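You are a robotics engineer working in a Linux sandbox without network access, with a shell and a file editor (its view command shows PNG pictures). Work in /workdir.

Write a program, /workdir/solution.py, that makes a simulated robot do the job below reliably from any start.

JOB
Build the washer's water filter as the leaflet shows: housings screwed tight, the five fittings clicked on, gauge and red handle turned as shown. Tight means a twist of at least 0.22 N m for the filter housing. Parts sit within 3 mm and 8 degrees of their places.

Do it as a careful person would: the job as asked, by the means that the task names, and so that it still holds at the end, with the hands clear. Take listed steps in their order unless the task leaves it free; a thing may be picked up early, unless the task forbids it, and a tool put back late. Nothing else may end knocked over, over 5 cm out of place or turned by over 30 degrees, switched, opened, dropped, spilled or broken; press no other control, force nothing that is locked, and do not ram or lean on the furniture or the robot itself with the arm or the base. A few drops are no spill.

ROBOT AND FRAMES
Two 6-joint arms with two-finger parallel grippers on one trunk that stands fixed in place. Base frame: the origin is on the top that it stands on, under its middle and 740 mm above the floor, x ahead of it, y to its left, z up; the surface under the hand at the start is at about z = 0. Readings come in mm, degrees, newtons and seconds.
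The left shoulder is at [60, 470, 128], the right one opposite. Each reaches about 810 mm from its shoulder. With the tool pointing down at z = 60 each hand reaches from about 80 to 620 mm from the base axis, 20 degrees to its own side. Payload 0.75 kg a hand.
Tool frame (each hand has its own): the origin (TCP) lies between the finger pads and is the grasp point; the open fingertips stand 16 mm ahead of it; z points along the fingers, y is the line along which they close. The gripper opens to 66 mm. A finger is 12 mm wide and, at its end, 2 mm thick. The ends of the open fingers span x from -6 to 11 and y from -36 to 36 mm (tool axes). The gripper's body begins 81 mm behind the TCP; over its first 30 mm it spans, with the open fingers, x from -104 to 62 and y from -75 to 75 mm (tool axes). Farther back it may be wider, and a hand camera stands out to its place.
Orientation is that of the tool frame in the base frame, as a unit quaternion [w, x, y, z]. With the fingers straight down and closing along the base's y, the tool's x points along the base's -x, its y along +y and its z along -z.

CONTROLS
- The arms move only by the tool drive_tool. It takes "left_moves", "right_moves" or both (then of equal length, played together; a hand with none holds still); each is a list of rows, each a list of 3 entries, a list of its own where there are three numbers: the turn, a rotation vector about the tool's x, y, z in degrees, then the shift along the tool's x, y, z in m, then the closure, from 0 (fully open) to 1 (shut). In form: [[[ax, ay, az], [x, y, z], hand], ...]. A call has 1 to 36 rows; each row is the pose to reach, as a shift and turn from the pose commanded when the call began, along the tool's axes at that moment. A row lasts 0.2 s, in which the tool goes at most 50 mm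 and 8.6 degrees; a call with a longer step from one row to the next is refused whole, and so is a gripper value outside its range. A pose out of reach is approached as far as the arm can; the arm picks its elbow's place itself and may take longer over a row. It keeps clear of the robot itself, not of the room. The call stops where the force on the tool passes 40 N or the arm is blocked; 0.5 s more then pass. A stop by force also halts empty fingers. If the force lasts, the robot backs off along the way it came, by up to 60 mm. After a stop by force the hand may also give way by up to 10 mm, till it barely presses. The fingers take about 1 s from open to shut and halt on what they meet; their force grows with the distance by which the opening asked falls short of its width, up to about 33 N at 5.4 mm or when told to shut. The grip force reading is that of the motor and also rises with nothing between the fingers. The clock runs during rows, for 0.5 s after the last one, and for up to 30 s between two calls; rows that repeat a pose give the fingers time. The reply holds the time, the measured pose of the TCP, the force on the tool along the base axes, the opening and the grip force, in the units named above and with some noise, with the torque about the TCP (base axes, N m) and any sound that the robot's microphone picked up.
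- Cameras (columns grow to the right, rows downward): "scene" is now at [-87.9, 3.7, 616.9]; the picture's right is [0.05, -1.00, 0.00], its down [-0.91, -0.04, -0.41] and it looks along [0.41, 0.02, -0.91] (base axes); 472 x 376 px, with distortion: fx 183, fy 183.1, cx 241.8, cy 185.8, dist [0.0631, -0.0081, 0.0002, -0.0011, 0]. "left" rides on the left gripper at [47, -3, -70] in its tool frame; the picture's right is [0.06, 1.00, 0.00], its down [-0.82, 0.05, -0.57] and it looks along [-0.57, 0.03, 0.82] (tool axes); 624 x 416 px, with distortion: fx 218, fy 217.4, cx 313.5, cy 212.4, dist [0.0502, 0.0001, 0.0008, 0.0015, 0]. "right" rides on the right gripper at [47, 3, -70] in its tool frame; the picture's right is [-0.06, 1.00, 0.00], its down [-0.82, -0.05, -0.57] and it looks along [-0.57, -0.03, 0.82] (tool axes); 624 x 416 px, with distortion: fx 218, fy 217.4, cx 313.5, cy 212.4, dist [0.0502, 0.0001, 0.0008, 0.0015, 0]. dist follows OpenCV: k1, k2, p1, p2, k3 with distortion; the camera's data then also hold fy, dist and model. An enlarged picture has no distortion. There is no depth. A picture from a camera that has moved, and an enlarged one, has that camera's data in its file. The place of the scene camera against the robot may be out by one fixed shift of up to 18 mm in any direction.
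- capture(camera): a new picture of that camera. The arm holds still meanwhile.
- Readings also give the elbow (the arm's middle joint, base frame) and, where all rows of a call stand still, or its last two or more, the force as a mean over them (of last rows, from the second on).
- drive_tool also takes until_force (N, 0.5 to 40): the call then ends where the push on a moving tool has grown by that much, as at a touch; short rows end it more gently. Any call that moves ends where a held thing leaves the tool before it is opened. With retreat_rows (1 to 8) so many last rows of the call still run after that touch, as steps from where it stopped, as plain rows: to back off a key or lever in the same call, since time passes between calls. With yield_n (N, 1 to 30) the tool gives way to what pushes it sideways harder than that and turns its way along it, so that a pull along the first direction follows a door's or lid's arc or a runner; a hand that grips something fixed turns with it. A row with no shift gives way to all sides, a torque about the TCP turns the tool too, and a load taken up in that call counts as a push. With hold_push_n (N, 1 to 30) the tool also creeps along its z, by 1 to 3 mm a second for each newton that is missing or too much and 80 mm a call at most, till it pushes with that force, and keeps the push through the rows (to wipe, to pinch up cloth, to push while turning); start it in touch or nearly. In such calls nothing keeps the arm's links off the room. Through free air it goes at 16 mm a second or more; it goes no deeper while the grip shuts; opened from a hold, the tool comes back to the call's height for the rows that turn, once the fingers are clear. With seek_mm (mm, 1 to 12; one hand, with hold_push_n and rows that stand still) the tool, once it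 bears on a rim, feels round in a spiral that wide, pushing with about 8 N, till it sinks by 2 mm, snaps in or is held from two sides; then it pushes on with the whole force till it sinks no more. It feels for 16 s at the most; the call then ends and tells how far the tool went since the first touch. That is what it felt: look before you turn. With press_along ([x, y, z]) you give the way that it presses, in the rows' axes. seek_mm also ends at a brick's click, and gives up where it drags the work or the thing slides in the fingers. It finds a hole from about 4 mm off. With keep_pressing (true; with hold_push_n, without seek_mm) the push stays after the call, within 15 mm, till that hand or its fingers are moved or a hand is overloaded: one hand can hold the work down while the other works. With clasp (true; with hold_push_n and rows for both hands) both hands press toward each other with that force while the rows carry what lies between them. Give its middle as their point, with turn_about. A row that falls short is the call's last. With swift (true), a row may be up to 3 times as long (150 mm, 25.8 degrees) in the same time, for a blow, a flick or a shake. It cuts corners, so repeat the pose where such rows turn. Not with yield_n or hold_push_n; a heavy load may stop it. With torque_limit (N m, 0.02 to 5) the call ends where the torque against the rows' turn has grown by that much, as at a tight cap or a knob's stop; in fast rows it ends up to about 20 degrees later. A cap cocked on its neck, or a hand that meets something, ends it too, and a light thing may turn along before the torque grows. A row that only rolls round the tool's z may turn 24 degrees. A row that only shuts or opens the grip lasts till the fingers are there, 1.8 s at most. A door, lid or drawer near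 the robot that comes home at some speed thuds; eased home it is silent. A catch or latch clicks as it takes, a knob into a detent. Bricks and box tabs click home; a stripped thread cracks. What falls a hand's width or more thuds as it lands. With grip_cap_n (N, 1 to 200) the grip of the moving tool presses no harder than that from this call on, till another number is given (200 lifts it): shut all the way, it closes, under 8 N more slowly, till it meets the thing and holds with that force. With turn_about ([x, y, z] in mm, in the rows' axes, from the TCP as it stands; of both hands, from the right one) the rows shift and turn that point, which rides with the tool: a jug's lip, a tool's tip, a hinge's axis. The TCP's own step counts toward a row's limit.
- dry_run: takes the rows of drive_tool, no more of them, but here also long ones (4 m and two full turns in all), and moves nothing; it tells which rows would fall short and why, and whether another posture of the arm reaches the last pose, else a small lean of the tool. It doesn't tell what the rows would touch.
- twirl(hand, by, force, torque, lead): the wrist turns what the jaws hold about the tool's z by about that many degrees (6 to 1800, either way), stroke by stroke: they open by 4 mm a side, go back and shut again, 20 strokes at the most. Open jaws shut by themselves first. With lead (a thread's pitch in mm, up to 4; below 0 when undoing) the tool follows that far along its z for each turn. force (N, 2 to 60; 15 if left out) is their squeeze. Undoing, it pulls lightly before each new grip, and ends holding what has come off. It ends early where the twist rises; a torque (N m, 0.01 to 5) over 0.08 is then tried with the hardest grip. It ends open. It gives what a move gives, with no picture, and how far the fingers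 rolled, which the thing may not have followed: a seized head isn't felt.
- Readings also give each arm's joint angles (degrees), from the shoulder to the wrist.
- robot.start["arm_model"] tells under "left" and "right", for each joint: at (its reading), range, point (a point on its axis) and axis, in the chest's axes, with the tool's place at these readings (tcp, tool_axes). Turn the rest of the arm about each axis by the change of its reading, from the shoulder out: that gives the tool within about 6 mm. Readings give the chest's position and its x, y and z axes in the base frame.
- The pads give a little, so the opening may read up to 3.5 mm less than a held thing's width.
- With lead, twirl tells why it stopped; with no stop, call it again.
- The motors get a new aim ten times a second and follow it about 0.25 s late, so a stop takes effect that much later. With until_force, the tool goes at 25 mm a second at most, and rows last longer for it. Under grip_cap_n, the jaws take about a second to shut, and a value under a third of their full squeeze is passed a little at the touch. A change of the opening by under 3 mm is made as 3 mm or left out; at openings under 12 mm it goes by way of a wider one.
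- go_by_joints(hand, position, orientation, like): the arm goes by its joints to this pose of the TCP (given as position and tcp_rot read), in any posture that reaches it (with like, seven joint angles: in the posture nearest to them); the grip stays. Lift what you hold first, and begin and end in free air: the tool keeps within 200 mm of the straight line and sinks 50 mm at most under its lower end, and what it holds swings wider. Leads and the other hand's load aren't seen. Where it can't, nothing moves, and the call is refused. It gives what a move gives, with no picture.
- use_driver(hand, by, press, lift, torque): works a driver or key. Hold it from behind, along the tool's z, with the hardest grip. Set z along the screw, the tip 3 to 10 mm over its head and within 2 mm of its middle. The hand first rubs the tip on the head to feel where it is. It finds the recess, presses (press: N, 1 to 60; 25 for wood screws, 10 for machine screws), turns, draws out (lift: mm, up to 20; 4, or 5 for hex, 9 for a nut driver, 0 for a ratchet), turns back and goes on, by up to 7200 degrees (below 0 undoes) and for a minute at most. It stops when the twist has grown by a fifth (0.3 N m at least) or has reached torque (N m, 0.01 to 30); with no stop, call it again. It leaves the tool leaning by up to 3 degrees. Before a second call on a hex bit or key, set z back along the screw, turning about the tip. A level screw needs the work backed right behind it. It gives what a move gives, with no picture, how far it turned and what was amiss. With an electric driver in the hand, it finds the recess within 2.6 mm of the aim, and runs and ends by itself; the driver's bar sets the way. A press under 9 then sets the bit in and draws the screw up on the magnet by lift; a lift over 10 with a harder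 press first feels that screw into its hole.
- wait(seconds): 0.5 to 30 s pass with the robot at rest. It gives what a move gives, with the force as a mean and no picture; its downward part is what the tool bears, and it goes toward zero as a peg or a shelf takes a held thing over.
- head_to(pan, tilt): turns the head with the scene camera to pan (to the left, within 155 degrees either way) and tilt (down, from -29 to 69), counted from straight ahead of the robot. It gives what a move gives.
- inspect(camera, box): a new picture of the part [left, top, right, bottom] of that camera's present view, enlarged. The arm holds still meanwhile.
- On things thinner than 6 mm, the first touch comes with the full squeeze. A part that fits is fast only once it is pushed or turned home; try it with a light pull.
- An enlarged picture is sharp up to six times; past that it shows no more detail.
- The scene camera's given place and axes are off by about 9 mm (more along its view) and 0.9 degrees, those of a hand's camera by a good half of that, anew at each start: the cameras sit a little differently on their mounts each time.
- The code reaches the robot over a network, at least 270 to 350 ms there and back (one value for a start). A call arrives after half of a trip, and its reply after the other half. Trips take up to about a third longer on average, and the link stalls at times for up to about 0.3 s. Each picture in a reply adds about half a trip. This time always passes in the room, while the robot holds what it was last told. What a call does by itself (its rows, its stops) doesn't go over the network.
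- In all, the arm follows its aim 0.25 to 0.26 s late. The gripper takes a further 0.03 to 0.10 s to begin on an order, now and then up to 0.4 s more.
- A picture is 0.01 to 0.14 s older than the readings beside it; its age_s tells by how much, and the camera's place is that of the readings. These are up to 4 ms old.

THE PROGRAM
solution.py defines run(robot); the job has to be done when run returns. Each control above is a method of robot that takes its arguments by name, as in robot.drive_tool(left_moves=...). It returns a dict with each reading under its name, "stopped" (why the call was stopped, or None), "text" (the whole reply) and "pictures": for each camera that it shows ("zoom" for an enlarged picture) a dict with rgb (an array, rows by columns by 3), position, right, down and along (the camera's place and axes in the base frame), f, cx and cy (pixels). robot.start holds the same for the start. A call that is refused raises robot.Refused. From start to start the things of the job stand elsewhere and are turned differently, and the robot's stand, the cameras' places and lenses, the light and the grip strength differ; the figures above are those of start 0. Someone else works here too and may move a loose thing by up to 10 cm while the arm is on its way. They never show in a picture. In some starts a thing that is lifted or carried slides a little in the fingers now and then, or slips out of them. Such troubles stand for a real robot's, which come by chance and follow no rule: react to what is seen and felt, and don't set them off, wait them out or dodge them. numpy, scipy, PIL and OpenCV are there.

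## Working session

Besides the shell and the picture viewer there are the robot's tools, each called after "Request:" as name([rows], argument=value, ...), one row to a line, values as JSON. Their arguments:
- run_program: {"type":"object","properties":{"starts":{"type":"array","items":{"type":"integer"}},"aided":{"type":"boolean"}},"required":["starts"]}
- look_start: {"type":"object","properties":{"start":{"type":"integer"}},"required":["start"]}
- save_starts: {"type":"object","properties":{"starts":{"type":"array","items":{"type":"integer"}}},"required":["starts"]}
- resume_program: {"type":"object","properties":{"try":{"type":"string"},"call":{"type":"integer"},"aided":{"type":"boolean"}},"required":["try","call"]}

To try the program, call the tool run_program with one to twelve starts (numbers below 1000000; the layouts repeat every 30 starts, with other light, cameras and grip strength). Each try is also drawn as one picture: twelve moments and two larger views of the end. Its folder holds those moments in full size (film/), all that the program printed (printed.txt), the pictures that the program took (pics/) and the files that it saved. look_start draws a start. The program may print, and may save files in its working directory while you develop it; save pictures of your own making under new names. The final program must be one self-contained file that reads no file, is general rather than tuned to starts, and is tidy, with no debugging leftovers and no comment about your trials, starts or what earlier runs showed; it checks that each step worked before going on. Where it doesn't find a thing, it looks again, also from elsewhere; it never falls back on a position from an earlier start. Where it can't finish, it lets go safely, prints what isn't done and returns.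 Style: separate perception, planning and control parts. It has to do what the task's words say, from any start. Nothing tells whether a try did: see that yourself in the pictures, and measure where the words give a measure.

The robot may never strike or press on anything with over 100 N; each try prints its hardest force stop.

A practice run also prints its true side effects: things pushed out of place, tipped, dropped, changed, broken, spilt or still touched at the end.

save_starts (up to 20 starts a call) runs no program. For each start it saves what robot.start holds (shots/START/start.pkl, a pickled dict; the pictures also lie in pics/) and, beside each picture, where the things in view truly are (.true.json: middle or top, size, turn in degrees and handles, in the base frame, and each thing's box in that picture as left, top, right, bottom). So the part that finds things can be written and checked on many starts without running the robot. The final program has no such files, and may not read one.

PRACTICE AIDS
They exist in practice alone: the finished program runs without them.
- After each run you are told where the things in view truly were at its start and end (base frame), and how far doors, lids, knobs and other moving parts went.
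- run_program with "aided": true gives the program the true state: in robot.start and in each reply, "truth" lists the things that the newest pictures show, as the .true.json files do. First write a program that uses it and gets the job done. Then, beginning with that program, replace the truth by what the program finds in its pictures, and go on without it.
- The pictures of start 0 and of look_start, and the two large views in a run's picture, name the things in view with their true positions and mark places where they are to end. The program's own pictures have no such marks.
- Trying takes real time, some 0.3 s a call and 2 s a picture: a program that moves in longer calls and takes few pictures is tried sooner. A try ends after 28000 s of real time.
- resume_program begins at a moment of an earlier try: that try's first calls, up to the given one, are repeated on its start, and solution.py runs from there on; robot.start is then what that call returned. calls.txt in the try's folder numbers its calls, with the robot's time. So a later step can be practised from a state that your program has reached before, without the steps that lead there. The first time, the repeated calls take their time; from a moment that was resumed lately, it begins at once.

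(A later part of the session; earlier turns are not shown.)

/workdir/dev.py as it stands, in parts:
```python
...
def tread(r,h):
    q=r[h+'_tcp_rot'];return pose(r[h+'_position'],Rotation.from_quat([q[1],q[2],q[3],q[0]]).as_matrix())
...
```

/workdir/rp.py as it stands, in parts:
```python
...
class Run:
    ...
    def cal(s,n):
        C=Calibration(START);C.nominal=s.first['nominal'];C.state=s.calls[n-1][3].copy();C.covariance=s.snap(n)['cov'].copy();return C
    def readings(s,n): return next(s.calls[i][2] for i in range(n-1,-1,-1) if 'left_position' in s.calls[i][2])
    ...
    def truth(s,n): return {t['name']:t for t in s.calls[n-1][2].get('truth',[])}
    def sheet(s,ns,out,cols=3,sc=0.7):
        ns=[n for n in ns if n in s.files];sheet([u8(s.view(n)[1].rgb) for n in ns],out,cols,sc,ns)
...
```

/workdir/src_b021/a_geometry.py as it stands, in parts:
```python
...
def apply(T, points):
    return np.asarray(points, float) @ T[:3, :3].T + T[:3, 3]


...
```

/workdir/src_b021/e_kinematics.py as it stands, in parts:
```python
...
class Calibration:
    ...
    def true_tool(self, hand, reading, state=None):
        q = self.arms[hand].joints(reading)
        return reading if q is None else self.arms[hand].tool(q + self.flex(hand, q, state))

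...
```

Request:
run_program(starts=[30,31,32,33,34,35,40,41,42,48,36,37], aided=true)

```text
start 30: the program ran to its end; ended at 1802 s after 1292 calls; force stops 0; side effects: none; picture: runs/023_start30/film.png
truly, at the start (base frame, mm): filter manifold middle [209.0, 7.0, 34.0], turned -107.0 degrees; sealing collar middle [389.0, 377.0, 5.0], turned -160.0 degrees; sediment cartridge middle [129.0, -248.0, 46.0], turned 86.0 degrees; sealing collar middle [281.0, 355.0, 5.0], turned -132.0 degrees; carbon cartridge middle [432.0, 68.0, 46.0], turned -35.0 degrees; sealing collar middle [370.0, 223.0, 5.0], turned 127.0 degrees; resin cartridge middle [380.0, -140.0, 46.0], turned 62.0 degrees; filter housing middle [489.0, 262.0, 27.0], turned 9.0 degrees; filter housing middle [80.0, 280.0, 27.0], turned -42.0 degrees; filter housing middle [439.0, 482.0, 27.0], turned -87.0 degrees; inlet coupling middle [360.0, -81.0, 13.0], turned -8.0 degrees; outlet coupling middle [257.0, -341.0, 13.0], turned -41.0 degrees; valve handle middle [295.0, -249.0, 12.0], turned -137.0 degrees; bleed cap middle [456.0, -222.0, 10.0], turned -34.0 degrees; pressure gauge middle [389.0, -276.0, 17.0], turned 112.0 degrees; filter leaflet middle [623.0, -65.0, 133.0], turned -89.0 degrees
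truly, at the end (base frame, mm): filter manifold middle [209.0, 8.0, 34.0], turned -107.0 degrees; sealing collar middle [211.0, -85.0, 39.0], turned 61.0 degrees; sediment cartridge middle [262.0, 84.0, 80.0], turned 119.0 degrees; sealing collar middle [237.0, 0.0, 39.0], turned -173.0 degrees; carbon cartridge middle [237.0, 1.0, 80.0], turned -64.0 degrees; sealing collar middle [261.0, 84.0, 39.0], turned 113.0 degrees; resin cartridge middle [211.0, -85.0, 81.0], turned 89.0 degrees; filter housing middle [236.0, 0.0, 89.0], turned 102.0 degrees; filter housing middle [261.0, 84.0, 89.0], turned 76.0 degrees; filter housing middle [211.0, -84.0, 89.0], turned 102.0 degrees; inlet coupling middle [214.0, 150.0, 60.0], turned 71.0 degrees; outlet coupling middle [135.0, -114.0, 60.0], turned 113.0 degrees; valve handle middle [194.0, 81.0, 53.0], turned -108.0 degrees; bleed cap middle [175.0, 18.0, 48.0], turned -52.0 degrees; pressure gauge middle [156.0, -45.0, 55.0], turned -106.0 degrees
undone []

start 31: the program ran to its end; ended at 1838 s after 1381 calls; force stops 0; side effects: none; picture: runs/023_start31/film.png
truly, at the start (base frame, mm): filter manifold middle [217.0, -10.0, 34.0], turned -97.0 degrees; sealing collar middle [307.0, 243.0, 5.0], turned -8.0 degrees; sediment cartridge middle [388.0, -193.0, 46.0], turned 19.0 degrees; sealing collar middle [297.0, 393.0, 5.0], turned -102.0 degrees; carbon cartridge middle [365.0, -24.0, 46.0], turned 155.0 degrees; sealing collar middle [208.0, 395.0, 5.0], turned 114.0 degrees; resin cartridge middle [304.0, -385.0, 46.0], turned -159.0 degrees; filter housing middle [185.0, 245.0, 27.0], turned 178.0 degrees; filter housing middle [405.0, 173.0, 27.0], turned -80.0 degrees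; filter housing middle [417.0, 368.0, 27.0], turned 165.0 degrees; inlet coupling middle [113.0, -287.0, 13.0], turned 178.0 degrees; outlet coupling middle [395.0, -436.0, 13.0], turned 33.0 degrees; valve handle middle [456.0, -190.0, 12.0], turned -28.0 degrees; bleed cap middle [98.0, -202.0, 10.0], turned -115.0 degrees; pressure gauge middle [422.0, -303.0, 17.0], turned 136.0 degrees; filter leaflet middle [636.0, 137.0, 133.0], turned -97.0 degrees
truly, at the end (base frame, mm): filter manifold middle [217.0, -10.0, 34.0], turned -97.0 degrees; sealing collar middle [255.0, 74.0, 39.0], turned -26.0 degrees; sediment cartridge middle [255.0, 75.0, 80.0], turned 89.0 degrees; sealing collar middle [234.0, -101.0, 39.0], turned -110.0 degrees; carbon cartridge middle [244.0, -15.0, 81.0], turned 163.0 degrees; sealing collar middle [244.0, -14.0, 39.0], turned 91.0 degrees; resin cartridge middle [233.0, -102.0, 80.0], turned -107.0 degrees; filter housing middle [244.0, -13.0, 89.0], turned 96.0 degrees; filter housing middle [256.0, 74.0, 89.0], turned 33.0 degrees; filter housing middle [233.0, -101.0, 89.0], turned 77.0 degrees; inlet coupling middle [199.0, 132.0, 59.0], turned -25.0 degrees; outlet coupling middle [163.0, -142.0, 59.0], turned -172.0 degrees; valve handle middle [189.0, 60.0, 53.0], turned 82.0 degrees; bleed cap middle [181.0, -5.0, 48.0], turned -92.0 degrees; pressure gauge middle [173.0, -71.0, 55.0], turned -97.0 degrees
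undone []

start 32: the program ran to its end; ended at 1819 s after 1195 calls; force stops 0; side effects: none; picture: runs/023_start32/film.png
truly, at the start (base frame, mm): filter manifold middle [262.0, -61.0, 34.0], turned -83.0 degrees; sealing collar middle [344.0, 295.0, 5.0], turned 24.0 degrees; sediment cartridge middle [327.0, -316.0, 46.0], turned 91.0 degrees; sealing collar middle [156.0, 317.0, 5.0], turned 28.0 degrees; carbon cartridge middle [437.0, -181.0, 46.0], turned 114.0 degrees; sealing collar middle [472.0, -81.0, 5.0], turned -16.0 degrees; resin cartridge middle [327.0, -393.0, 46.0], turned 172.0 degrees; filter housing middle [416.0, 40.0, 27.0], turned 67.0 degrees; filter housing middle [435.0, 183.0, 27.0], turned 175.0 degrees; filter housing middle [112.0, 200.0, 27.0], turned 158.0 degrees; inlet coupling middle [483.0, -276.0, 13.0], turned 34.0 degrees; outlet coupling middle [239.0, -481.0, 13.0], turned -43.0 degrees; valve handle middle [124.0, -230.0, 12.0], turned 50.0 degrees; bleed cap middle [396.0, -347.0, 10.0], turned -74.0 degrees; pressure gauge middle [432.0, -425.0, 17.0], turned -81.0 degrees; filter leaflet middle [643.0, 28.0, 133.0], turned -83.0 degrees
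truly, at the end (base frame, mm): filter manifold middle [262.0, -57.0, 34.0], turned -83.0 degrees; sealing collar middle [290.0, -53.0, 39.0], turned 91.0 degrees; sediment cartridge middle [279.0, 34.0, 80.0], turned 143.0 degrees; sealing collar middle [301.0, -141.0, 38.0], turned 24.0 degrees; carbon cartridge middle [290.0, -54.0, 81.0], turned 135.0 degrees; sealing collar middle [278.0, 34.0, 39.0], turned 3.0 degrees; resin cartridge middle [300.0, -141.0, 80.0], turned -150.0 degrees; filter housing middle [278.0, 34.0, 89.0], turned -100.0 degrees; filter housing middle [290.0, -53.0, 89.0], turned 95.0 degrees; filter housing middle [301.0, -141.0, 89.0], turned 91.0 degrees; inlet coupling middle [209.0, 75.0, 59.0], turned 21.0 degrees; outlet coupling middle [244.0, -198.0, 59.0], turned 127.0 degrees; valve handle middle [218.0, 4.0, 53.0], turned 96.0 degrees; bleed cap middle [226.0, -62.0, 48.0], turned 172.0 degrees; pressure gauge middle [235.0, -127.0, 55.0], turned -83.0 degrees
undone []

start 33: the program ran to its end; ended at 1919 s after 1524 calls; force stops 0; side effects: none; picture: runs/023_start33/film.png
truly, at the start (base frame, mm): filter manifold middle [229.0, 99.0, 34.0], turned -91.0 degrees; sealing collar middle [212.0, 513.0, 5.0], turned -55.0 degrees; sediment cartridge middle [94.0, -36.0, 46.0], turned -151.0 degrees; sealing collar middle [263.0, 321.0, 5.0], turned -63.0 degrees; carbon cartridge middle [365.0, -63.0, 46.0], turned 22.0 degrees; sealing collar middle [403.0, 155.0, 5.0], turned -138.0 degrees; resin cartridge middle [412.0, -306.0, 46.0], turned -33.0 degrees; filter housing middle [410.0, 308.0, 27.0], turned 101.0 degrees; filter housing middle [354.0, 431.0, 27.0], turned -146.0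 degrees; filter housing middle [162.0, 337.0, 27.0], turned 7.0 degrees; inlet coupling middle [390.0, 57.0, 13.0], turned -38.0 degrees; outlet coupling middle [-5.0, -281.0, 13.0], turned 101.0 degrees; valve handle middle [302.0, -138.0, 12.0], turned 148.0 degrees; bleed cap middle [174.0, -152.0, 10.0], turned 160.0 degrees; pressure gauge middle [255.0, -315.0, 17.0], turned 161.0 degrees; filter leaflet middle [625.0, 23.0, 133.0], turned -77.0 degrees
truly, at the end (base frame, mm): filter manifold middle [229.0, 100.0, 34.0], turned -91.0 degrees; sealing collar middle [256.0, 11.0, 39.0], turned -158.0 degrees; sediment cartridge middle [258.0, 189.0, 81.0], turned -148.0 degrees; sealing collar middle [259.0, 187.0, 39.0], turned -80.0 degrees; carbon cartridge middle [257.0, 101.0, 80.0], turned 11.0 degrees; sealing collar middle [258.0, 99.0, 39.0], turned -152.0 degrees; resin cartridge middle [256.0, 11.0, 80.0], turned 10.0 degrees; filter housing middle [257.0, 100.0, 89.0], turned 24.0 degrees; filter housing middle [256.0, 12.0, 89.0], turned 70.0 degrees; filter housing middle [259.0, 188.0, 89.0], turned 33.0 degrees; inlet coupling middle [196.0, 239.0, 59.0], turned -106.0 degrees; outlet coupling middle [191.0, -37.0, 59.0], turned -19.0 degrees; valve handle middle [195.0, 167.0, 53.0], turned -94.0 degrees; bleed cap middle [193.0, 101.0, 48.0], turned 175.0 degrees; pressure gauge middle [192.0, 35.0, 55.0], turned -91.0 degrees
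undone []

start 34: the program ran to its end; ended at 2168 s after 2179 calls; force stops 0; side effects: none; picture: runs/023_start34/film.png
truly, at the start (base frame, mm): filter manifold middle [147.0, -10.0, 34.0], turned -95.0 degrees; sealing collar middle [342.0, -67.0, 5.0], turned 150.0 degrees; sediment cartridge middle [514.0, -326.0, 46.0], turned -159.0 degrees; sealing collar middle [240.0, 234.0, 5.0], turned 41.0 degrees; carbon cartridge middle [383.0, -220.0, 46.0], turned 44.0 degrees; sealing collar middle [106.0, 219.0, 5.0], turned 156.0 degrees; resin cartridge middle [325.0, -324.0, 46.0], turned 34.0 degrees; filter housing middle [373.0, 44.0, 27.0], turned -129.0 degrees; filter housing middle [376.0, 221.0, 27.0], turned 23.0 degrees; filter housing middle [221.0, 356.0, 27.0], turned 39.0 degrees; inlet coupling middle [286.0, -232.0, 13.0], turned 133.0 degrees; outlet coupling middle [343.0, -502.0, 13.0], turned -178.0 degrees; valve handle middle [513.0, -143.0, 12.0], turned 14.0 degrees; bleed cap middle [153.0, -227.0, 10.0], turned 176.0 degrees; pressure gauge middle [442.0, -314.0, 17.0], turned -17.0 degrees; filter leaflet middle [669.0, -155.0, 133.0], turned -95.0 degrees
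truly, at the end (base frame, mm): filter manifold middle [147.0, -9.0, 34.0], turned -95.0 degrees; sediment cartridge middle [184.0, 76.0, 80.0], turned -113.0 degrees; sealing collar middle [167.0, -99.0, 39.0], turned -73.0 degrees; carbon cartridge middle [176.0, -13.0, 80.0], turned 68.0 degrees; sealing collar middle [182.0, 76.0, 39.0], turned 131.0 degrees; resin cartridge middle [168.0, -101.0, 81.0], turned 74.0 degrees; filter housing middle [183.0, 76.0, 89.0], turned 22.0 degrees; filter housing middle [175.0, -12.0, 89.0], turned 52.0 degrees; filter housing middle [167.0, -100.0, 89.0], turned 95.0 degrees; inlet coupling middle [124.0, 131.0, 59.0], turned -132.0 degrees; outlet coupling middle [99.0, -144.0, 59.0], turned 133.0 degrees; valve handle middle [117.0, 60.0, 53.0], turned 85.0 degrees; bleed cap middle [111.0, -6.0, 48.0], turned 171.0 degrees; pressure gauge middle [106.0, -72.0, 55.0], turned -95.0 degrees
undone []

start 35: the program ran to its end; ended at 2135 s after 1718 calls; force stops 1, the hardest at 66 N; side effects: none; picture: runs/023_start35/film.png
truly, at the start (base frame, mm): filter manifold middle [272.0, 35.0, 34.0], turned -92.0 degrees; sealing collar middle [66.0, 137.0, 5.0], turned 167.0 degrees; sediment cartridge middle [253.0, -319.0, 46.0], turned 7.0 degrees; sealing collar middle [178.0, 308.0, 5.0], turned -24.0 degrees; carbon cartridge middle [346.0, -191.0, 46.0], turned -102.0 degrees; sealing collar middle [467.0, -62.0, 5.0], turned 14.0 degrees; resin cartridge middle [388.0, -101.0, 46.0], turned -43.0 degrees; filter housing middle [299.0, 364.0, 27.0], turned 39.0 degrees; filter housing middle [540.0, 254.0, 27.0], turned 7.0 degrees; filter housing middle [439.0, 174.0, 27.0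], turned 98.0 degrees; inlet coupling middle [385.0, 52.0, 13.0], turned 46.0 degrees; outlet coupling middle [143.0, -135.0, 13.0], turned 176.0 degrees; valve handle middle [404.0, -18.0, 12.0], turned -90.0 degrees; bleed cap middle [57.0, -189.0, 10.0], turned 72.0 degrees; pressure gauge middle [522.0, -166.0, 17.0], turned -80.0 degrees; filter leaflet middle [673.0, -49.0, 133.0], turned -89.0 degrees
truly, at the end (base frame, mm): filter manifold middle [272.0, 36.0, 34.0], turned -92.0 degrees; sealing collar middle [297.0, -53.0, 39.0], turned -104.0 degrees; sediment cartridge middle [303.0, 124.0, 80.0], turned 49.0 degrees; sealing collar middle [303.0, 123.0, 39.0], turned -28.0 degrees; carbon cartridge middle [301.0, 36.0, 80.0], turned -57.0 degrees; sealing collar middle [300.0, 35.0, 39.0], turned -75.0 degrees; resin cartridge middle [297.0, -53.0, 80.0], turned -27.0 degrees; filter housing middle [300.0, 35.0, 89.0], turned 65.0 degrees; filter housing middle [297.0, -53.0, 89.0], turned 99.0 degrees; filter housing middle [303.0, 123.0, 89.0], turned 22.0 degrees; inlet coupling middle [241.0, 175.0, 59.0], turned 13.0 degrees; outlet coupling middle [232.0, -101.0, 59.0], turned 178.0 degrees; valve handle middle [238.0, 103.0, 53.0], turned 87.0 degrees; bleed cap middle [236.0, 37.0, 48.0], turned 55.0 degrees; pressure gauge middle [234.0, -29.0, 55.0], turned -92.0 degrees
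valve handle: stopped in row 1 (right hand): the force on the tool passed its limit at 66 N (the readings are from after the stop); the commanded pose is now the measured one
undone []

start 40: the program ran to its end; ended at 2000 s after 1808 calls; force stops 0; side effects: none; picture: runs/023_start40/film.png
truly, at the start (base frame, mm): filter manifold middle [154.0, 10.0, 34.0], turned 82.0 degrees; sealing collar middle [189.0, 376.0, 5.0], turned -103.0 degrees; sediment cartridge middle [41.0, -243.0, 46.0], turned -9.0 degrees; sealing collar middle [325.0, 378.0, 5.0], turned 17.0 degrees; carbon cartridge middle [374.0, -346.0, 46.0], turned 75.0 degrees; sealing collar middle [89.0, 271.0, 5.0], turned 157.0 degrees; resin cartridge middle [291.0, -112.0, 46.0], turned 125.0 degrees; filter housing middle [385.0, -99.0, 27.0], turned -26.0 degrees; filter housing middle [351.0, 86.0, 27.0], turned -80.0 degrees; filter housing middle [261.0, 240.0, 27.0], turned 6.0 degrees; inlet coupling middle [205.0, -326.0, 13.0], turned 125.0 degrees; outlet coupling middle [363.0, -268.0, 13.0], turned -48.0 degrees; valve handle middle [105.0, -303.0, 12.0], turned -81.0 degrees; bleed cap middle [261.0, -418.0, 10.0], turned -30.0 degrees; pressure gauge middle [32.0, -308.0, 17.0], turned -33.0 degrees; filter leaflet middle [570.0, -100.0, 133.0], turned -86.0 degrees
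truly, at the end (base frame, mm): filter manifold middle [153.0, 10.0, 34.0], turned 81.0 degrees; sealing collar middle [126.0, 14.0, 39.0], turned -171.0 degrees; sediment cartridge middle [111.0, -74.0, 81.0], turned -21.0 degrees; sealing collar middle [139.0, 102.0, 39.0], turned -35.0 degrees; carbon cartridge middle [125.0, 13.0, 80.0], turned 141.0 degrees; resin cartridge middle [137.0, 101.0, 81.0], turned 114.0 degrees; filter housing middle [138.0, 101.0, 89.0], turned -28.0 degrees; filter housing middle [112.0, -73.0, 89.0], turned 74.0 degrees; filter housing middle [125.0, 14.0, 89.0], turned 6.0 degrees; inlet coupling middle [168.0, -132.0, 59.0], turned 36.0 degrees; outlet coupling middle [209.0, 141.0, 59.0], turned 53.0 degrees; valve handle middle [179.0, -61.0, 53.0], turned -98.0 degrees; bleed cap middle [189.0, 4.0, 48.0], turned 53.0 degrees; pressure gauge middle [198.0, 70.0, 55.0], turned 77.0 degrees
undone []

start 41: the program ran to its end; ended at 1860 s after 1402 calls; force stops 0; side effects: none; picture: runs/023_start41/film.png
truly, at the start (base frame, mm): filter manifold middle [260.0, 1.0, 34.0], turned -94.0 degrees; sealing collar middle [351.0, 433.0, 5.0], turned -34.0 degrees; sediment cartridge middle [117.0, -294.0, 46.0], turned 24.0 degrees; sealing collar middle [277.0, 256.0, 5.0], turned -6.0 degrees; carbon cartridge middle [212.0, -463.0, 46.0], turned 13.0 degrees; sealing collar middle [402.0, 217.0, 5.0], turned -103.0 degrees; resin cartridge middle [444.0, -242.0, 46.0], turned 120.0 degrees; filter housing middle [101.0, 211.0, 27.0], turned 88.0 degrees; filter housing middle [439.0, 322.0, 27.0], turned -15.0 degrees; filter housing middle [452.0, -9.0, 27.0], turned -44.0 degrees;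 inlet coupling middle [118.0, -102.0, 13.0], turned -116.0 degrees; outlet coupling middle [130.0, -205.0, 13.0], turned 35.0 degrees; valve handle middle [400.0, -104.0, 12.0], turned -54.0 degrees; bleed cap middle [404.0, -334.0, 10.0], turned -166.0 degrees; pressure gauge middle [323.0, -340.0, 17.0], turned -82.0 degrees; filter leaflet middle [624.0, 98.0, 133.0], turned -90.0 degrees
truly, at the end (base frame, mm): filter manifold middle [261.0, 1.0, 34.0], turned -94.0 degrees; sealing collar middle [282.0, -90.0, 39.0], turned -21.0 degrees; sediment cartridge middle [295.0, 87.0, 80.0], turned 36.0 degrees; sealing collar middle [288.0, -1.0, 39.0], turned -27.0 degrees; carbon cartridge middle [289.0, -2.0, 81.0], turned 114.0 degrees; sealing collar middle [295.0, 86.0, 39.0], turned -114.0 degrees; resin cartridge middle [282.0, -90.0, 80.0], turned 144.0 degrees; filter housing middle [289.0, -1.0, 89.0], turned -127.0 degrees; filter housing middle [282.0, -89.0, 89.0], turned 99.0 degrees; filter housing middle [295.0, 87.0, 89.0], turned 38.0 degrees; inlet coupling middle [235.0, 141.0, 59.0], turned 12.0 degrees; outlet coupling middle [215.0, -134.0, 59.0], turned 175.0 degrees; valve handle middle [230.0, 69.0, 53.0], turned 88.0 degrees; bleed cap middle [225.0, 4.0, 48.0], turned -126.0 degrees; pressure gauge middle [220.0, -62.0, 55.0], turned -94.0 degrees
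undone []

start 42: the program ran to its end; ended at 2108 s after 1636 calls; force stops 1, the hardest at 40 N; side effects: none; picture: runs/023_start42/film.png
truly, at the start (base frame, mm): filter manifold middle [275.0, -72.0, 34.0], turned -97.0 degrees; sealing collar middle [426.0, 105.0, 5.0], turned 73.0 degrees; sediment cartridge middle [28.0, -115.0, 46.0], turned -170.0 degrees; sealing collar middle [408.0, 321.0, 5.0], turned 176.0 degrees; carbon cartridge middle [497.0, -110.0, 46.0], turned 174.0 degrees; sealing collar middle [424.0, 207.0, 5.0], turned -95.0 degrees; resin cartridge middle [465.0, -269.0, 46.0], turned 161.0 degrees; filter housing middle [288.0, 247.0, 27.0], turned 41.0 degrees; filter housing middle [481.0, -12.0, 27.0], turned -145.0 degrees; filter housing middle [119.0, 141.0, 27.0], turned -46.0 degrees; inlet coupling middle [233.0, -399.0, 13.0], turned -20.0 degrees; outlet coupling middle [398.0, -71.0, 13.0], turned 84.0 degrees; valve handle middle [411.0, -201.0, 12.0], turned -80.0 degrees; bleed cap middle [350.0, -511.0, 10.0], turned -1.0 degrees; pressure gauge middle [125.0, -318.0, 17.0], turned 85.0 degrees; filter leaflet middle [676.0, 2.0, 133.0], turned -95.0 degrees
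truly, at the end (base frame, mm): filter manifold middle [275.0, -77.0, 34.0], turned -97.0 degrees; sealing collar middle [315.0, 6.0, 39.0], turned 66.0 degrees; sediment cartridge middle [316.0, 5.0, 81.0], turned -86.0 degrees; sealing collar middle [291.0, -168.0, 39.0], turned 171.0 degrees; carbon cartridge middle [303.0, -82.0, 81.0], turned -71.0 degrees; sealing collar middle [303.0, -81.0, 39.0], turned -131.0 degrees; resin cartridge middle [292.0, -170.0, 81.0], turned -175.0 degrees; filter housing middle [292.0, -168.0, 89.0], turned 64.0 degrees; filter housing middle [314.0, 6.0, 89.0], turned 100.0 degrees; filter housing middle [303.0, -81.0, 89.0], turned 93.0 degrees; inlet coupling middle [257.0, 64.0, 59.0], turned -86.0 degrees; outlet coupling middle [222.0, -210.0, 59.0], turned -175.0 degrees; valve handle middle [248.0, -7.0, 53.0], turned 81.0 degrees; bleed cap middle [240.0, -73.0, 48.0], turned 82.0 degrees; pressure gauge middle [231.0, -138.0, 55.0], turned -98.0 degrees
undone []

start 48: the program ran to its end; ended at 1874 s after 1241 calls; force stops 0; side effects: none; picture: runs/023_start48/film.png
truly, at the start (base frame, mm): filter manifold middle [245.0, 58.0, 34.0], turned -30.0 degrees; sealing collar middle [370.0, 265.0, 5.0], turned 58.0 degrees; sediment cartridge middle [226.0, -282.0, 46.0], turned 50.0 degrees; sealing collar middle [38.0, 319.0, 5.0], turned 171.0 degrees; carbon cartridge middle [432.0, -269.0, 46.0], turned -115.0 degrees; sealing collar middle [437.0, 465.0, 5.0], turned -178.0 degrees; resin cartridge middle [471.0, -1.0, 46.0], turned 65.0 degrees; filter housing middle [357.0, 375.0, 27.0], turned 88.0 degrees; filter housing middle [496.0, 321.0, 27.0], turned -93.0 degrees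; filter housing middle [163.0, 262.0, 27.0], turned 148.0 degrees; inlet coupling middle [423.0, -128.0, 13.0], turned -160.0 degrees; outlet coupling middle [483.0, -115.0, 13.0], turned 84.0 degrees; valve handle middle [328.0, -360.0, 12.0], turned -16.0 degrees; bleed cap middle [355.0, -261.0, 10.0], turned 158.0 degrees; pressure gauge middle [130.0, -216.0, 17.0], turned 135.0 degrees; filter leaflet middle [663.0, -61.0, 133.0], turned -81.0 degrees
truly, at the end (base frame, mm): filter manifold middle [245.0, 59.0, 34.0], turned -30.0 degrees; sealing collar middle [183.0, 127.0, 39.0], turned 14.0 degrees; sediment cartridge middle [183.0, 127.0, 80.0], turned 80.0 degrees; sealing collar middle [259.0, 83.0, 38.0], turned -134.0 degrees; carbon cartridge middle [259.0, 84.0, 80.0], turned -44.0 degrees; sealing collar middle [335.0, 39.0, 39.0], turned 120.0 degrees; resin cartridge middle [335.0, 40.0, 80.0], turned 51.0 degrees; filter housing middle [335.0, 39.0, 89.0], turned 25.0 degrees; filter housing middle [259.0, 83.0, 89.0], turned 25.0 degrees; filter housing middle [182.0, 127.0, 89.0], turned 26.0 degrees; inlet coupling middle [107.0, 97.0, 60.0], turned -30.0 degrees; outlet coupling middle [346.0, -41.0, 59.0], turned 179.0 degrees; valve handle middle [169.0, 61.0, 53.0], turned -32.0 degrees; bleed cap middle [227.0, 28.0, 48.0], turned -128.0 degrees; pressure gauge middle [284.0, -5.0, 55.0], turned -30.0 degrees
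outlet coupling: the manifold is not where it was
undone []

start 36: the program ran to its end; ended at 1864 s after 1573 calls; force stops 0; side effects: none; picture: runs/023_start36/film.png
truly, at the start (base frame, mm): filter manifold middle [206.0, -45.0, 34.0], turned -84.0 degrees; sealing collar middle [6.0, 294.0, 5.0], turned 26.0 degrees; sediment cartridge middle [-48.0, -95.0, 46.0], turned -1.0 degrees; sealing collar middle [260.0, 273.0, 5.0], turned 97.0 degrees; carbon cartridge middle [396.0, -77.0, 46.0], turned -88.0 degrees; sealing collar middle [232.0, 361.0, 5.0], turned 44.0 degrees; resin cartridge middle [249.0, -263.0, 46.0], turned 179.0 degrees; filter housing middle [365.0, 49.0, 27.0], turned -55.0 degrees; filter housing middle [149.0, 194.0, 27.0], turned -11.0 degrees; filter housing middle [433.0, 321.0, 27.0], turned 28.0 degrees; inlet coupling middle [176.0, -266.0, 13.0], turned -1.0 degrees; outlet coupling middle [307.0, -287.0, 13.0], turned -16.0 degrees; valve handle middle [-6.0, -290.0, 12.0], turned 72.0 degrees; bleed cap middle [120.0, -251.0, 10.0], turned -101.0 degrees; pressure gauge middle [410.0, -323.0, 17.0], turned -150.0 degrees; filter leaflet middle [575.0, -15.0, 133.0], turned -102.0 degrees
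truly, at the end (base frame, mm): filter manifold middle [207.0, -45.0, 34.0], turned -84.0 degrees; sealing collar middle [245.0, -130.0, 39.0], turned 96.0 degrees; sediment cartridge middle [225.0, 45.0, 80.0], turned 79.0 degrees; carbon cartridge middle [235.0, -43.0, 80.0], turned -69.0 degrees; sealing collar middle [234.0, -41.0, 39.0], turned 7.0 degrees; resin cartridge middle [244.0, -130.0, 80.0], turned -161.0 degrees; filter housing middle [234.0, -42.0, 89.0], turned 128.0 degrees; filter housing middle [224.0, 46.0, 89.0], turned 4.0 degrees; filter housing middle [244.0, -129.0, 89.0], turned 94.0 degrees; inlet coupling middle [155.0, 88.0, 59.0], turned -38.0 degrees; outlet coupling middle [186.0, -186.0, 60.0], turned -175.0 degrees; valve handle middle [163.0, 17.0, 53.0], turned 95.0 degrees; bleed cap middle [171.0, -49.0, 48.0], turned -64.0 degrees; pressure gauge middle [178.0, -115.0, 55.0], turned -84.0 degrees
sediment cartridge: there is no free way for the arm
undone []

start 37: the program ran to its end; ended at 2094 s after 1474 calls; force stops 0; side effects: none; picture: runs/023_start37/film.png
truly, at the start (base frame, mm): filter manifold middle [275.0, -26.0, 34.0], turned -90.0 degrees; sealing collar middle [11.0, 102.0, 5.0], turned 116.0 degrees; sediment cartridge middle [257.0, -258.0, 46.0], turned -88.0 degrees; sealing collar middle [34.0, 268.0, 5.0], turned -34.0 degrees; carbon cartridge middle [27.0, -267.0, 46.0], turned -10.0 degrees; sealing collar middle [232.0, 236.0, 5.0], turned 131.0 degrees; resin cartridge middle [393.0, -192.0, 46.0], turned -56.0 degrees; filter housing middle [423.0, -85.0, 27.0], turned -21.0 degrees; filter housing middle [381.0, 319.0, 27.0], turned 46.0 degrees; filter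 housing middle [212.0, 368.0, 27.0], turned -81.0 degrees; inlet coupling middle [475.0, -434.0, 13.0], turned 80.0 degrees; outlet coupling middle [195.0, -289.0, 13.0], turned -37.0 degrees; valve handle middle [362.0, -276.0, 12.0], turned -105.0 degrees; bleed cap middle [385.0, -424.0, 10.0], turned 112.0 degrees; pressure gauge middle [106.0, -97.0, 17.0], turned 93.0 degrees; filter leaflet middle [625.0, 49.0, 133.0], turned -94.0 degrees
truly, at the end (base frame, mm): filter manifold middle [276.0, -26.0, 34.0], turned -90.0 degrees; sediment cartridge middle [303.0, 63.0, 80.0], turned -44.0 degrees; sealing collar middle [304.0, -113.0, 39.0], turned -29.0 degrees; carbon cartridge middle [304.0, -27.0, 80.0], turned -56.0 degrees; sealing collar middle [302.0, 62.0, 39.0], turned 133.0 degrees; resin cartridge middle [304.0, -115.0, 81.0], turned -43.0 degrees; filter housing middle [303.0, 62.0, 89.0], turned -101.0 degrees; filter housing middle [304.0, -114.0, 89.0], turned 102.0 degrees; filter housing middle [304.0, -26.0, 89.0], turned 166.0 degrees; inlet coupling middle [239.0, 112.0, 60.0], turned -41.0 degrees; outlet coupling middle [241.0, -164.0, 59.0], turned 119.0 degrees; valve handle middle [239.0, 40.0, 53.0], turned 88.0 degrees; bleed cap middle [240.0, -26.0, 48.0], turned -177.0 degrees; pressure gauge middle [240.0, -92.0, 55.0], turned -89.0 degrees
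housing: stopped in row 11 (right hand): the held thing left the tool; the commanded pose is now the measured one
housing: stopped in row 5 (right hand): the held thing left the tool; the commanded pose is now the measured one
undone []
```

```bash
cd /workdir; grep -E "TROUBLE|MOVED|!!.*stopped|SHORT|Error" runs/023_start*/log.txt | cut -c10-170; n=$(grep -n "66 N" runs/023_start35/log.txt | head -1 | cut -d: -f1); sed -n "$((n-22)),$((n+22))p" runs/023_start35/log.txt | cut -c1-190
```

```text
start31/log.txt:  91    MOVED inlet coupling [138.0, -218.0, 13.0] tilt 90 by 75
start35/log.txt: 191    MOVED bleed cap [57.0, -189.0, 10.0] tilt 0 by 717
start35/log.txt: 557    !! drive_tool stopped in row 1 (right hand): the force on the tool passed its limit at 66 N (the readings are from after the stop); the c
start35/log.txt: 557 TROUBLE stopped in row 1 (right hand): the force on the tool passed its limit at 66 N (the readings are from after the stop); the commanded 
start36/log.txt: 915 TROUBLE there is no free way for the arm
start36/log.txt:1284    MOVED filter housing [397.0, 108.0, 27.0] tilt 90 by 66
start36/log.txt:1286    MOVED filter housing [395.0, 138.0, 27.0] tilt 90 by 36
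start37/log.txt: 260    MOVED pressure gauge [110.0, -34.0, 17.0] tilt 0 by 65
start37/log.txt: 263    MOVED pressure gauge [111.0, -12.0, 17.0] tilt 0 by 26
start37/log.txt:1125    !! drive_tool stopped in row 11 (right hand): the held thing left the tool; the commanded pose is now the measured one thud
start37/log.txt:1125 TROUBLE stopped in row 11 (right hand): the held thing left the tool; the commanded pose is now the measured one
start37/log.txt:1126    !! SHORT drive_tool (row 5: the arm is stretched; short by 11.0 mm and 0.0 degrees)
start37/log.txt:1130    MOVED filter housing [466.0, -23.0, 27.0] tilt 90 by 187
start37/log.txt:1199    !! drive_tool stopped in row 5 (right hand): the held thing left the tool; the commanded pose is now the measured one None
start37/log.txt:1199 TROUBLE stopped in row 5 (right hand): the held thing left the tool; the commanded pose is now the measured one
start37/log.txt:1204    MOVED filter housing [427.0, -88.0, 46.0] tilt 0 by 196
start40/log.txt: 786    MOVED outlet coupling [23.0, 269.0, 21.0] tilt 0 by 59
start42/log.txt:1099    !! drive_tool stopped in row 1 (right hand): the force on the tool passed its limit at 40 N (the readings are from after the stop); the c
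start48/log.txt: 324 TROUBLE the manifold is not where it was
 323     push 16.0 height 38.3 off [-0.65 -0.95] F [1.5, -7.9, 24.6] Tz -0.01 w 23.3 33.2
 327     manifold left 0.72 234 px 8 [-0.6  -0.8   0.35  0.01  0.03 -0.02]
 327     seated 0.82 126 [ 0.4  -0.05 -0.47 -0.21 -0.65  0.  ] 0.21 TRUE xy [ 0.2 -0.8] z [38.0, 81.0] yaw 105 tilt 1 mani [272.0, 35.0] -92.0
 327 == valve handle (-66.0, -36.0)
 438  move valve handle right lean 90 cost 24.4 -> 90
 441     part [(705, 0.62, 0.63)] [0.61 0.97 4.52 0.02 0.07 0.03] err [ 1.9 -0.  -0.2] tilt 90/89
 444     part [(699, 0.63, 0.58)] [ 0.43  0.12 -0.15 -0.02 -0.01 -0.23] err [ 2.  -0.4 -0.1] tilt 90/89
 445       settle [-0.36  0.13  1.4 ] [-0.06  0.28 -0.27  0.06  0.16  0.17]
 447   gripped F [-7.3, -10.3, 2.4] Tz 0.03 w 29.2 33.2
 449     held 0.73 113 [ 0.06  0.61  0.01  0.05  0.09 -1.07] g [ 1.88 14.99 10.59]
 483   put down at [ 165.  -240.    11.8] 90
 487     held 0.6 102 [ 0.12 -0.25 -0.13  0.07  0.04 -0.18] g [ 1.76 15.12 10.84]
 488       settle [ 0.09  0.74 -0.12] [-0.04 -0.15  0.15 -0.03 -0.02 -0.02]
 489     lowered 0.5 [-0.28  0.08  0.11] F [1.5, 1.7, 4.7] Tz -0.04 w 29.2 32.7
 490     lowered -1.5 [-0.27  0.17  0.01] F [0.3, 1.0, 21.2] Tz -0.11 w 29.2 32.8
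 491     lowered -3.5 [-0.16  0.35 -0.09] F [-0.6, -0.1, 26.1] Tz -0.11 w 29.2 33.0
 495     part [(748, 0.7, 0.73)] [  4.16  -1.01   0.76   0.19   0.47 -12.48] err [ 2.6  0.7 -1.3] tilt 90/90
 547  move valve handle right lean -102 cost 7.3 -> 90
 550     part [(677, 0.59, 0.69)] [ 0.04 -0.61 -1.6   0.31 -1.2   8.06] err [ 1.   0.2 -2. ] tilt 90/90
 553     part [(682, 0.59, 0.66)] [ 0.52  0.17 -0.57  0.07 -1.34 -0.7 ] err [ 0.5  0.4 -1.8] tilt 90/90
 554       settle [ 0.38 -1.44 -0.62] [ 0.07  0.07 -0.27  0.35  0.14 -0.3 ]
 555       settle [ 0.55  0.39 -0.47] [ 0.2  -0.11 -0.03 -0.15  0.33  0.32]
 557    !! drive_tool stopped in row 1 (right hand): the force on the tool passed its limit at 66 N (the readings are from after the stop); the commanded pose is now the measured one None
 557 TROUBLE stopped in row 1 (right hand): the force on the tool passed its limit at 66 N (the readings are from after the stop); the commanded pose is now the measured one
 571     manifold scene 0.85 446 px 13 [ 0.54  0.26 -0.09  0.   -0.02  0.02]
 606  move valve handle right lean 102 cost 6.7 -> 90
 608     part [(801, 0.65, 0.67)] [-0.13 -1.19  0.43  0.65 -2.04 -2.06] err [ 2.2 -0.3 -1.4] tilt 90/89
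 611     part [(688, 0.59, 0.57)] [-0.05  0.41 -0.17 -0.04  0.29 -1.  ] err [ 2.  -0.1 -1. ] tilt 90/89
 612       settle [-1.13 -1.04  0.99] [-0.06  0.31 -0.08 -0.28 -0.37  0.12]
 613       settle [-1.    0.02  0.2 ] [-0.18  0.06 -0.01 -0.1  -0.12 -0.29]
 615   gripped F [0.4, 5.0, 7.9] Tz -0.1 w 47.7 33.1
 617     held 0.48 138 [-0.23  0.02  0.    0.01  0.04  0.9 ] g [27.24 -0.3   2.67]
 637   put down at [ 150.   -255.     11.56] 90
 640     held 0.6 170 [-0.59  1.27 -0.11  2.28  1.38  0.98] g [27.07 -0.61  1.31]
 641       settle [-2.71 -0.61 -0.07] [-0.42  0.21 -0.2  -0.16 -0.15  0.03]
 642       settle [ 0.87  0.2  -1.48] [ 0.   -0.34 -0.06  0.27  0.49 -0.18]
 643     lowered 0.5 [1.17 1.02 0.05] F [1.3, 0.7, 8.9] Tz 0.04 w 47.7 32.4
 644     lowered -1.5 [ 1.28  1.58 -0.53] F [3.2, -1.4, 12.2] Tz -0.02 w 47.7 32.7
 645     lowered -3.5 [ 1.35  2.65 -1.12] F [0.0, 1.7, 12.1] Tz 0.04 w 47.7 31.8
 649     part [(635, 0.51, 0.69)] [ 1.88 -0.06 -0.9   0.71 -1.03 -4.91] err [ 2.   0.8 -1. ] tilt 90/90
 659  move valve handle right lean 55 cost 10.9 -> 0
 661     part [(676, 0.63, 0.86)] [-1.16  0.63  0.01  0.02  0.05  0.33] err [ 2.9  0.8 -0.1] tilt 90/90
 664     part [(695, 0.62, 0.8)] [ 0.09  0.48 -0.32  0.63  0.03  1.05] err [2.7 0.5 0.2] tilt 90/91
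 665       settle [-0.27 -0.21  1.38] [ 0.13  0.04  0.18 -0.24 -0.48  0.02]
 667   gripped F [1.2, 5.0, 9.0] Tz -0.02 w 47.4 32.7
```

```bash
cd /workdir; for s in 30 33 41; do grep -B1 -A14 RETEST runs/023_start$s/log.txt | grep -E "turned|seated" | sed -E 's/off \[[^]]*\]//; s/ w .*//; s/F \[[^]]*\]//; s/mani.*//' | cut -c1-130; done
```

```text
1277     seated 0.56 90 [-0.73 -1.01 -0.12 -0.49  0.5  -0.  ] 0.59 TRUE xy [-0.6  0.8] z [43.0, 136.0] yaw -151 tilt 0 
1286     turned 1112.0 lag 1.7   Tz 0.43
1290     seated 0.57 103 [ 0.21 -0.02 -0.31  0.08 -0.47  0.  ] 0.65 TRUE xy [-0.6  0.8] z [43.0, 136.0] yaw -151 tilt 0 
1505     seated 0.7 118 [-0.47  0.64  0.67  0.09  0.03 -0.  ] 0.68 TRUE xy [-0.5  0.5] z [43.0, 136.0] yaw 162 tilt 0 
1517     turned 1104.0 lag 1.6   Tz 0.41
1518     turned 1105.0 lag 1.6   Tz 0.45
1522     seated 0.68 124 [-0.14 -0.92  0.34 -1.3   0.08 -0.  ] 0.59 TRUE xy [-0.5  0.5] z [43.0, 136.0] yaw 161 tilt 0 
1386     seated 0.76 120 [-0.66 -0.84  0.58 -0.99  0.16 -0.  ] 0.64 TRUE xy [ 0.3 -0.8] z [43.0, 136.0] yaw -167 tilt 0 
1396     turned 1092.0 lag 1.7   Tz 0.48
1400     seated 0.66 115 [-0.94  0.14 -0.32 -0.29 -0.93  0.01] 0.5 TRUE xy [ 0.3 -0.8] z [43.0, 136.0] yaw -167 tilt 0 
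```

```bash
cd /workdir; cat > t1.py <<'E'
from rp import *
R=Run('023_start35')
for n in (553,555,556,557,558,559):
    c=R.calls[n-1];r=R.readings(n);C=R.cal(553);T=C.true_tool('right',tread(r,'right'))
    tips=[apply(T,(x,s*(r['right_width']/2+1.6),16)) for x in(-1.4,8.65) for s in (1,-1)]
    print(n,c[0],T[:3,3],T[:3,2],T[:3,1],'tipz',np.array(tips)[:,2],r['right_wrist_force'],r['right_wrist_torque'],r['right_width'],r['right_gripper_force'],r['right_joint angles'])
print(R.truth(553)['valve handle'])
R.sheet([550,553,608,611],'v/a.png',2,1.0)
E
python3 t1.py; ls runs/023_start35/film
```

```text
553 capture [ 183.55 -237.93   31.73] [ 0.21  0.13 -0.97] [-0.02 -0.99 -0.14] tipz [11.32 20.56 13.36 22.6 ] [0.6, 1.7, 5.9] [-0.28, 0.12, -0.05] 64.0 0.0 [69.2, -9.7, 0.0, 143.8, -16.8, 35.8, -95.2]
555 drive_tool [ 183.37 -237.14   23.78] [ 0.21  0.12 -0.97] [-0.04 -0.99 -0.13] tipz [ 3.57 12.35  5.58 14.37] [1.4, 1.4, 6.9] [-0.29, 0.11, -0.12] 64.0 0.0 [69.5, -7.7, 0.0, 143.8, -17.9, 34.7, -92.5]
556 drive_tool [ 183.32 -236.81   20.78] [ 0.21  0.12 -0.97] [-0.04 -0.99 -0.13] tipz [ 0.59  9.34  2.62 11.37] [-5.0, -5.3, 23.0] [-1.12, 0.23, -0.26] 64.8 2.1 [69.7, -7.1, 0.0, 144.0, -18.5, 34.0, -91.7]
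557 drive_tool [ 183.13 -239.58   20.65] [ 0.21  0.11 -0.97] [-0.03 -0.99 -0.12] tipz [ 1.04  8.59  3.08 10.62] [-1.0, 0.2, 2.3] [-0.26, -0.02, 0.0] 59.6 0.1 [69.6, -7.3, 0.0, 144.2, -18.5, 34.3, -92.2]
558 drive_tool [ 183.26 -238.61   20.95] [ 0.21  0.11 -0.97] [-0.04 -0.99 -0.12] tipz [ 0.86  9.4   2.91 11.45] [-0.6, -0.4, 0.3] [0.3, -0.04, 0.1] 65.5 0.1 [69.7, -7.3, 0.0, 144.2, -18.7, 34.2, -91.8]
559 drive_tool [ 180.67 -243.02   62.44] [ 0.2   0.09 -0.98] [-0.03 -0.99 -0.1 ] tipz [43.13 49.97 45.06 51.9 ] [0.1, -0.5, -8.4] [0.29, -0.14, 0.07] 65.9 0.1 [69.7, -14.2, 0.0, 140.2, -14.5, 46.3, -97.0]
{'name': 'valve handle', 'centre': [178.0, -236.0, 12.0], 'size': [48.0, 24.0, 30.0], 'yaw': 90.0, 'tilt': 90, 'foot_top_z': [-5.0, 30.0]}
00_0s.png
01_67s.png
02_118s.png
03_229s.png
04_352s.png
05_517s.png
06_707s.png
07_879s.png
08_1085s.png
09_1482s.png
10_1823s.png
11_2135s.png
```

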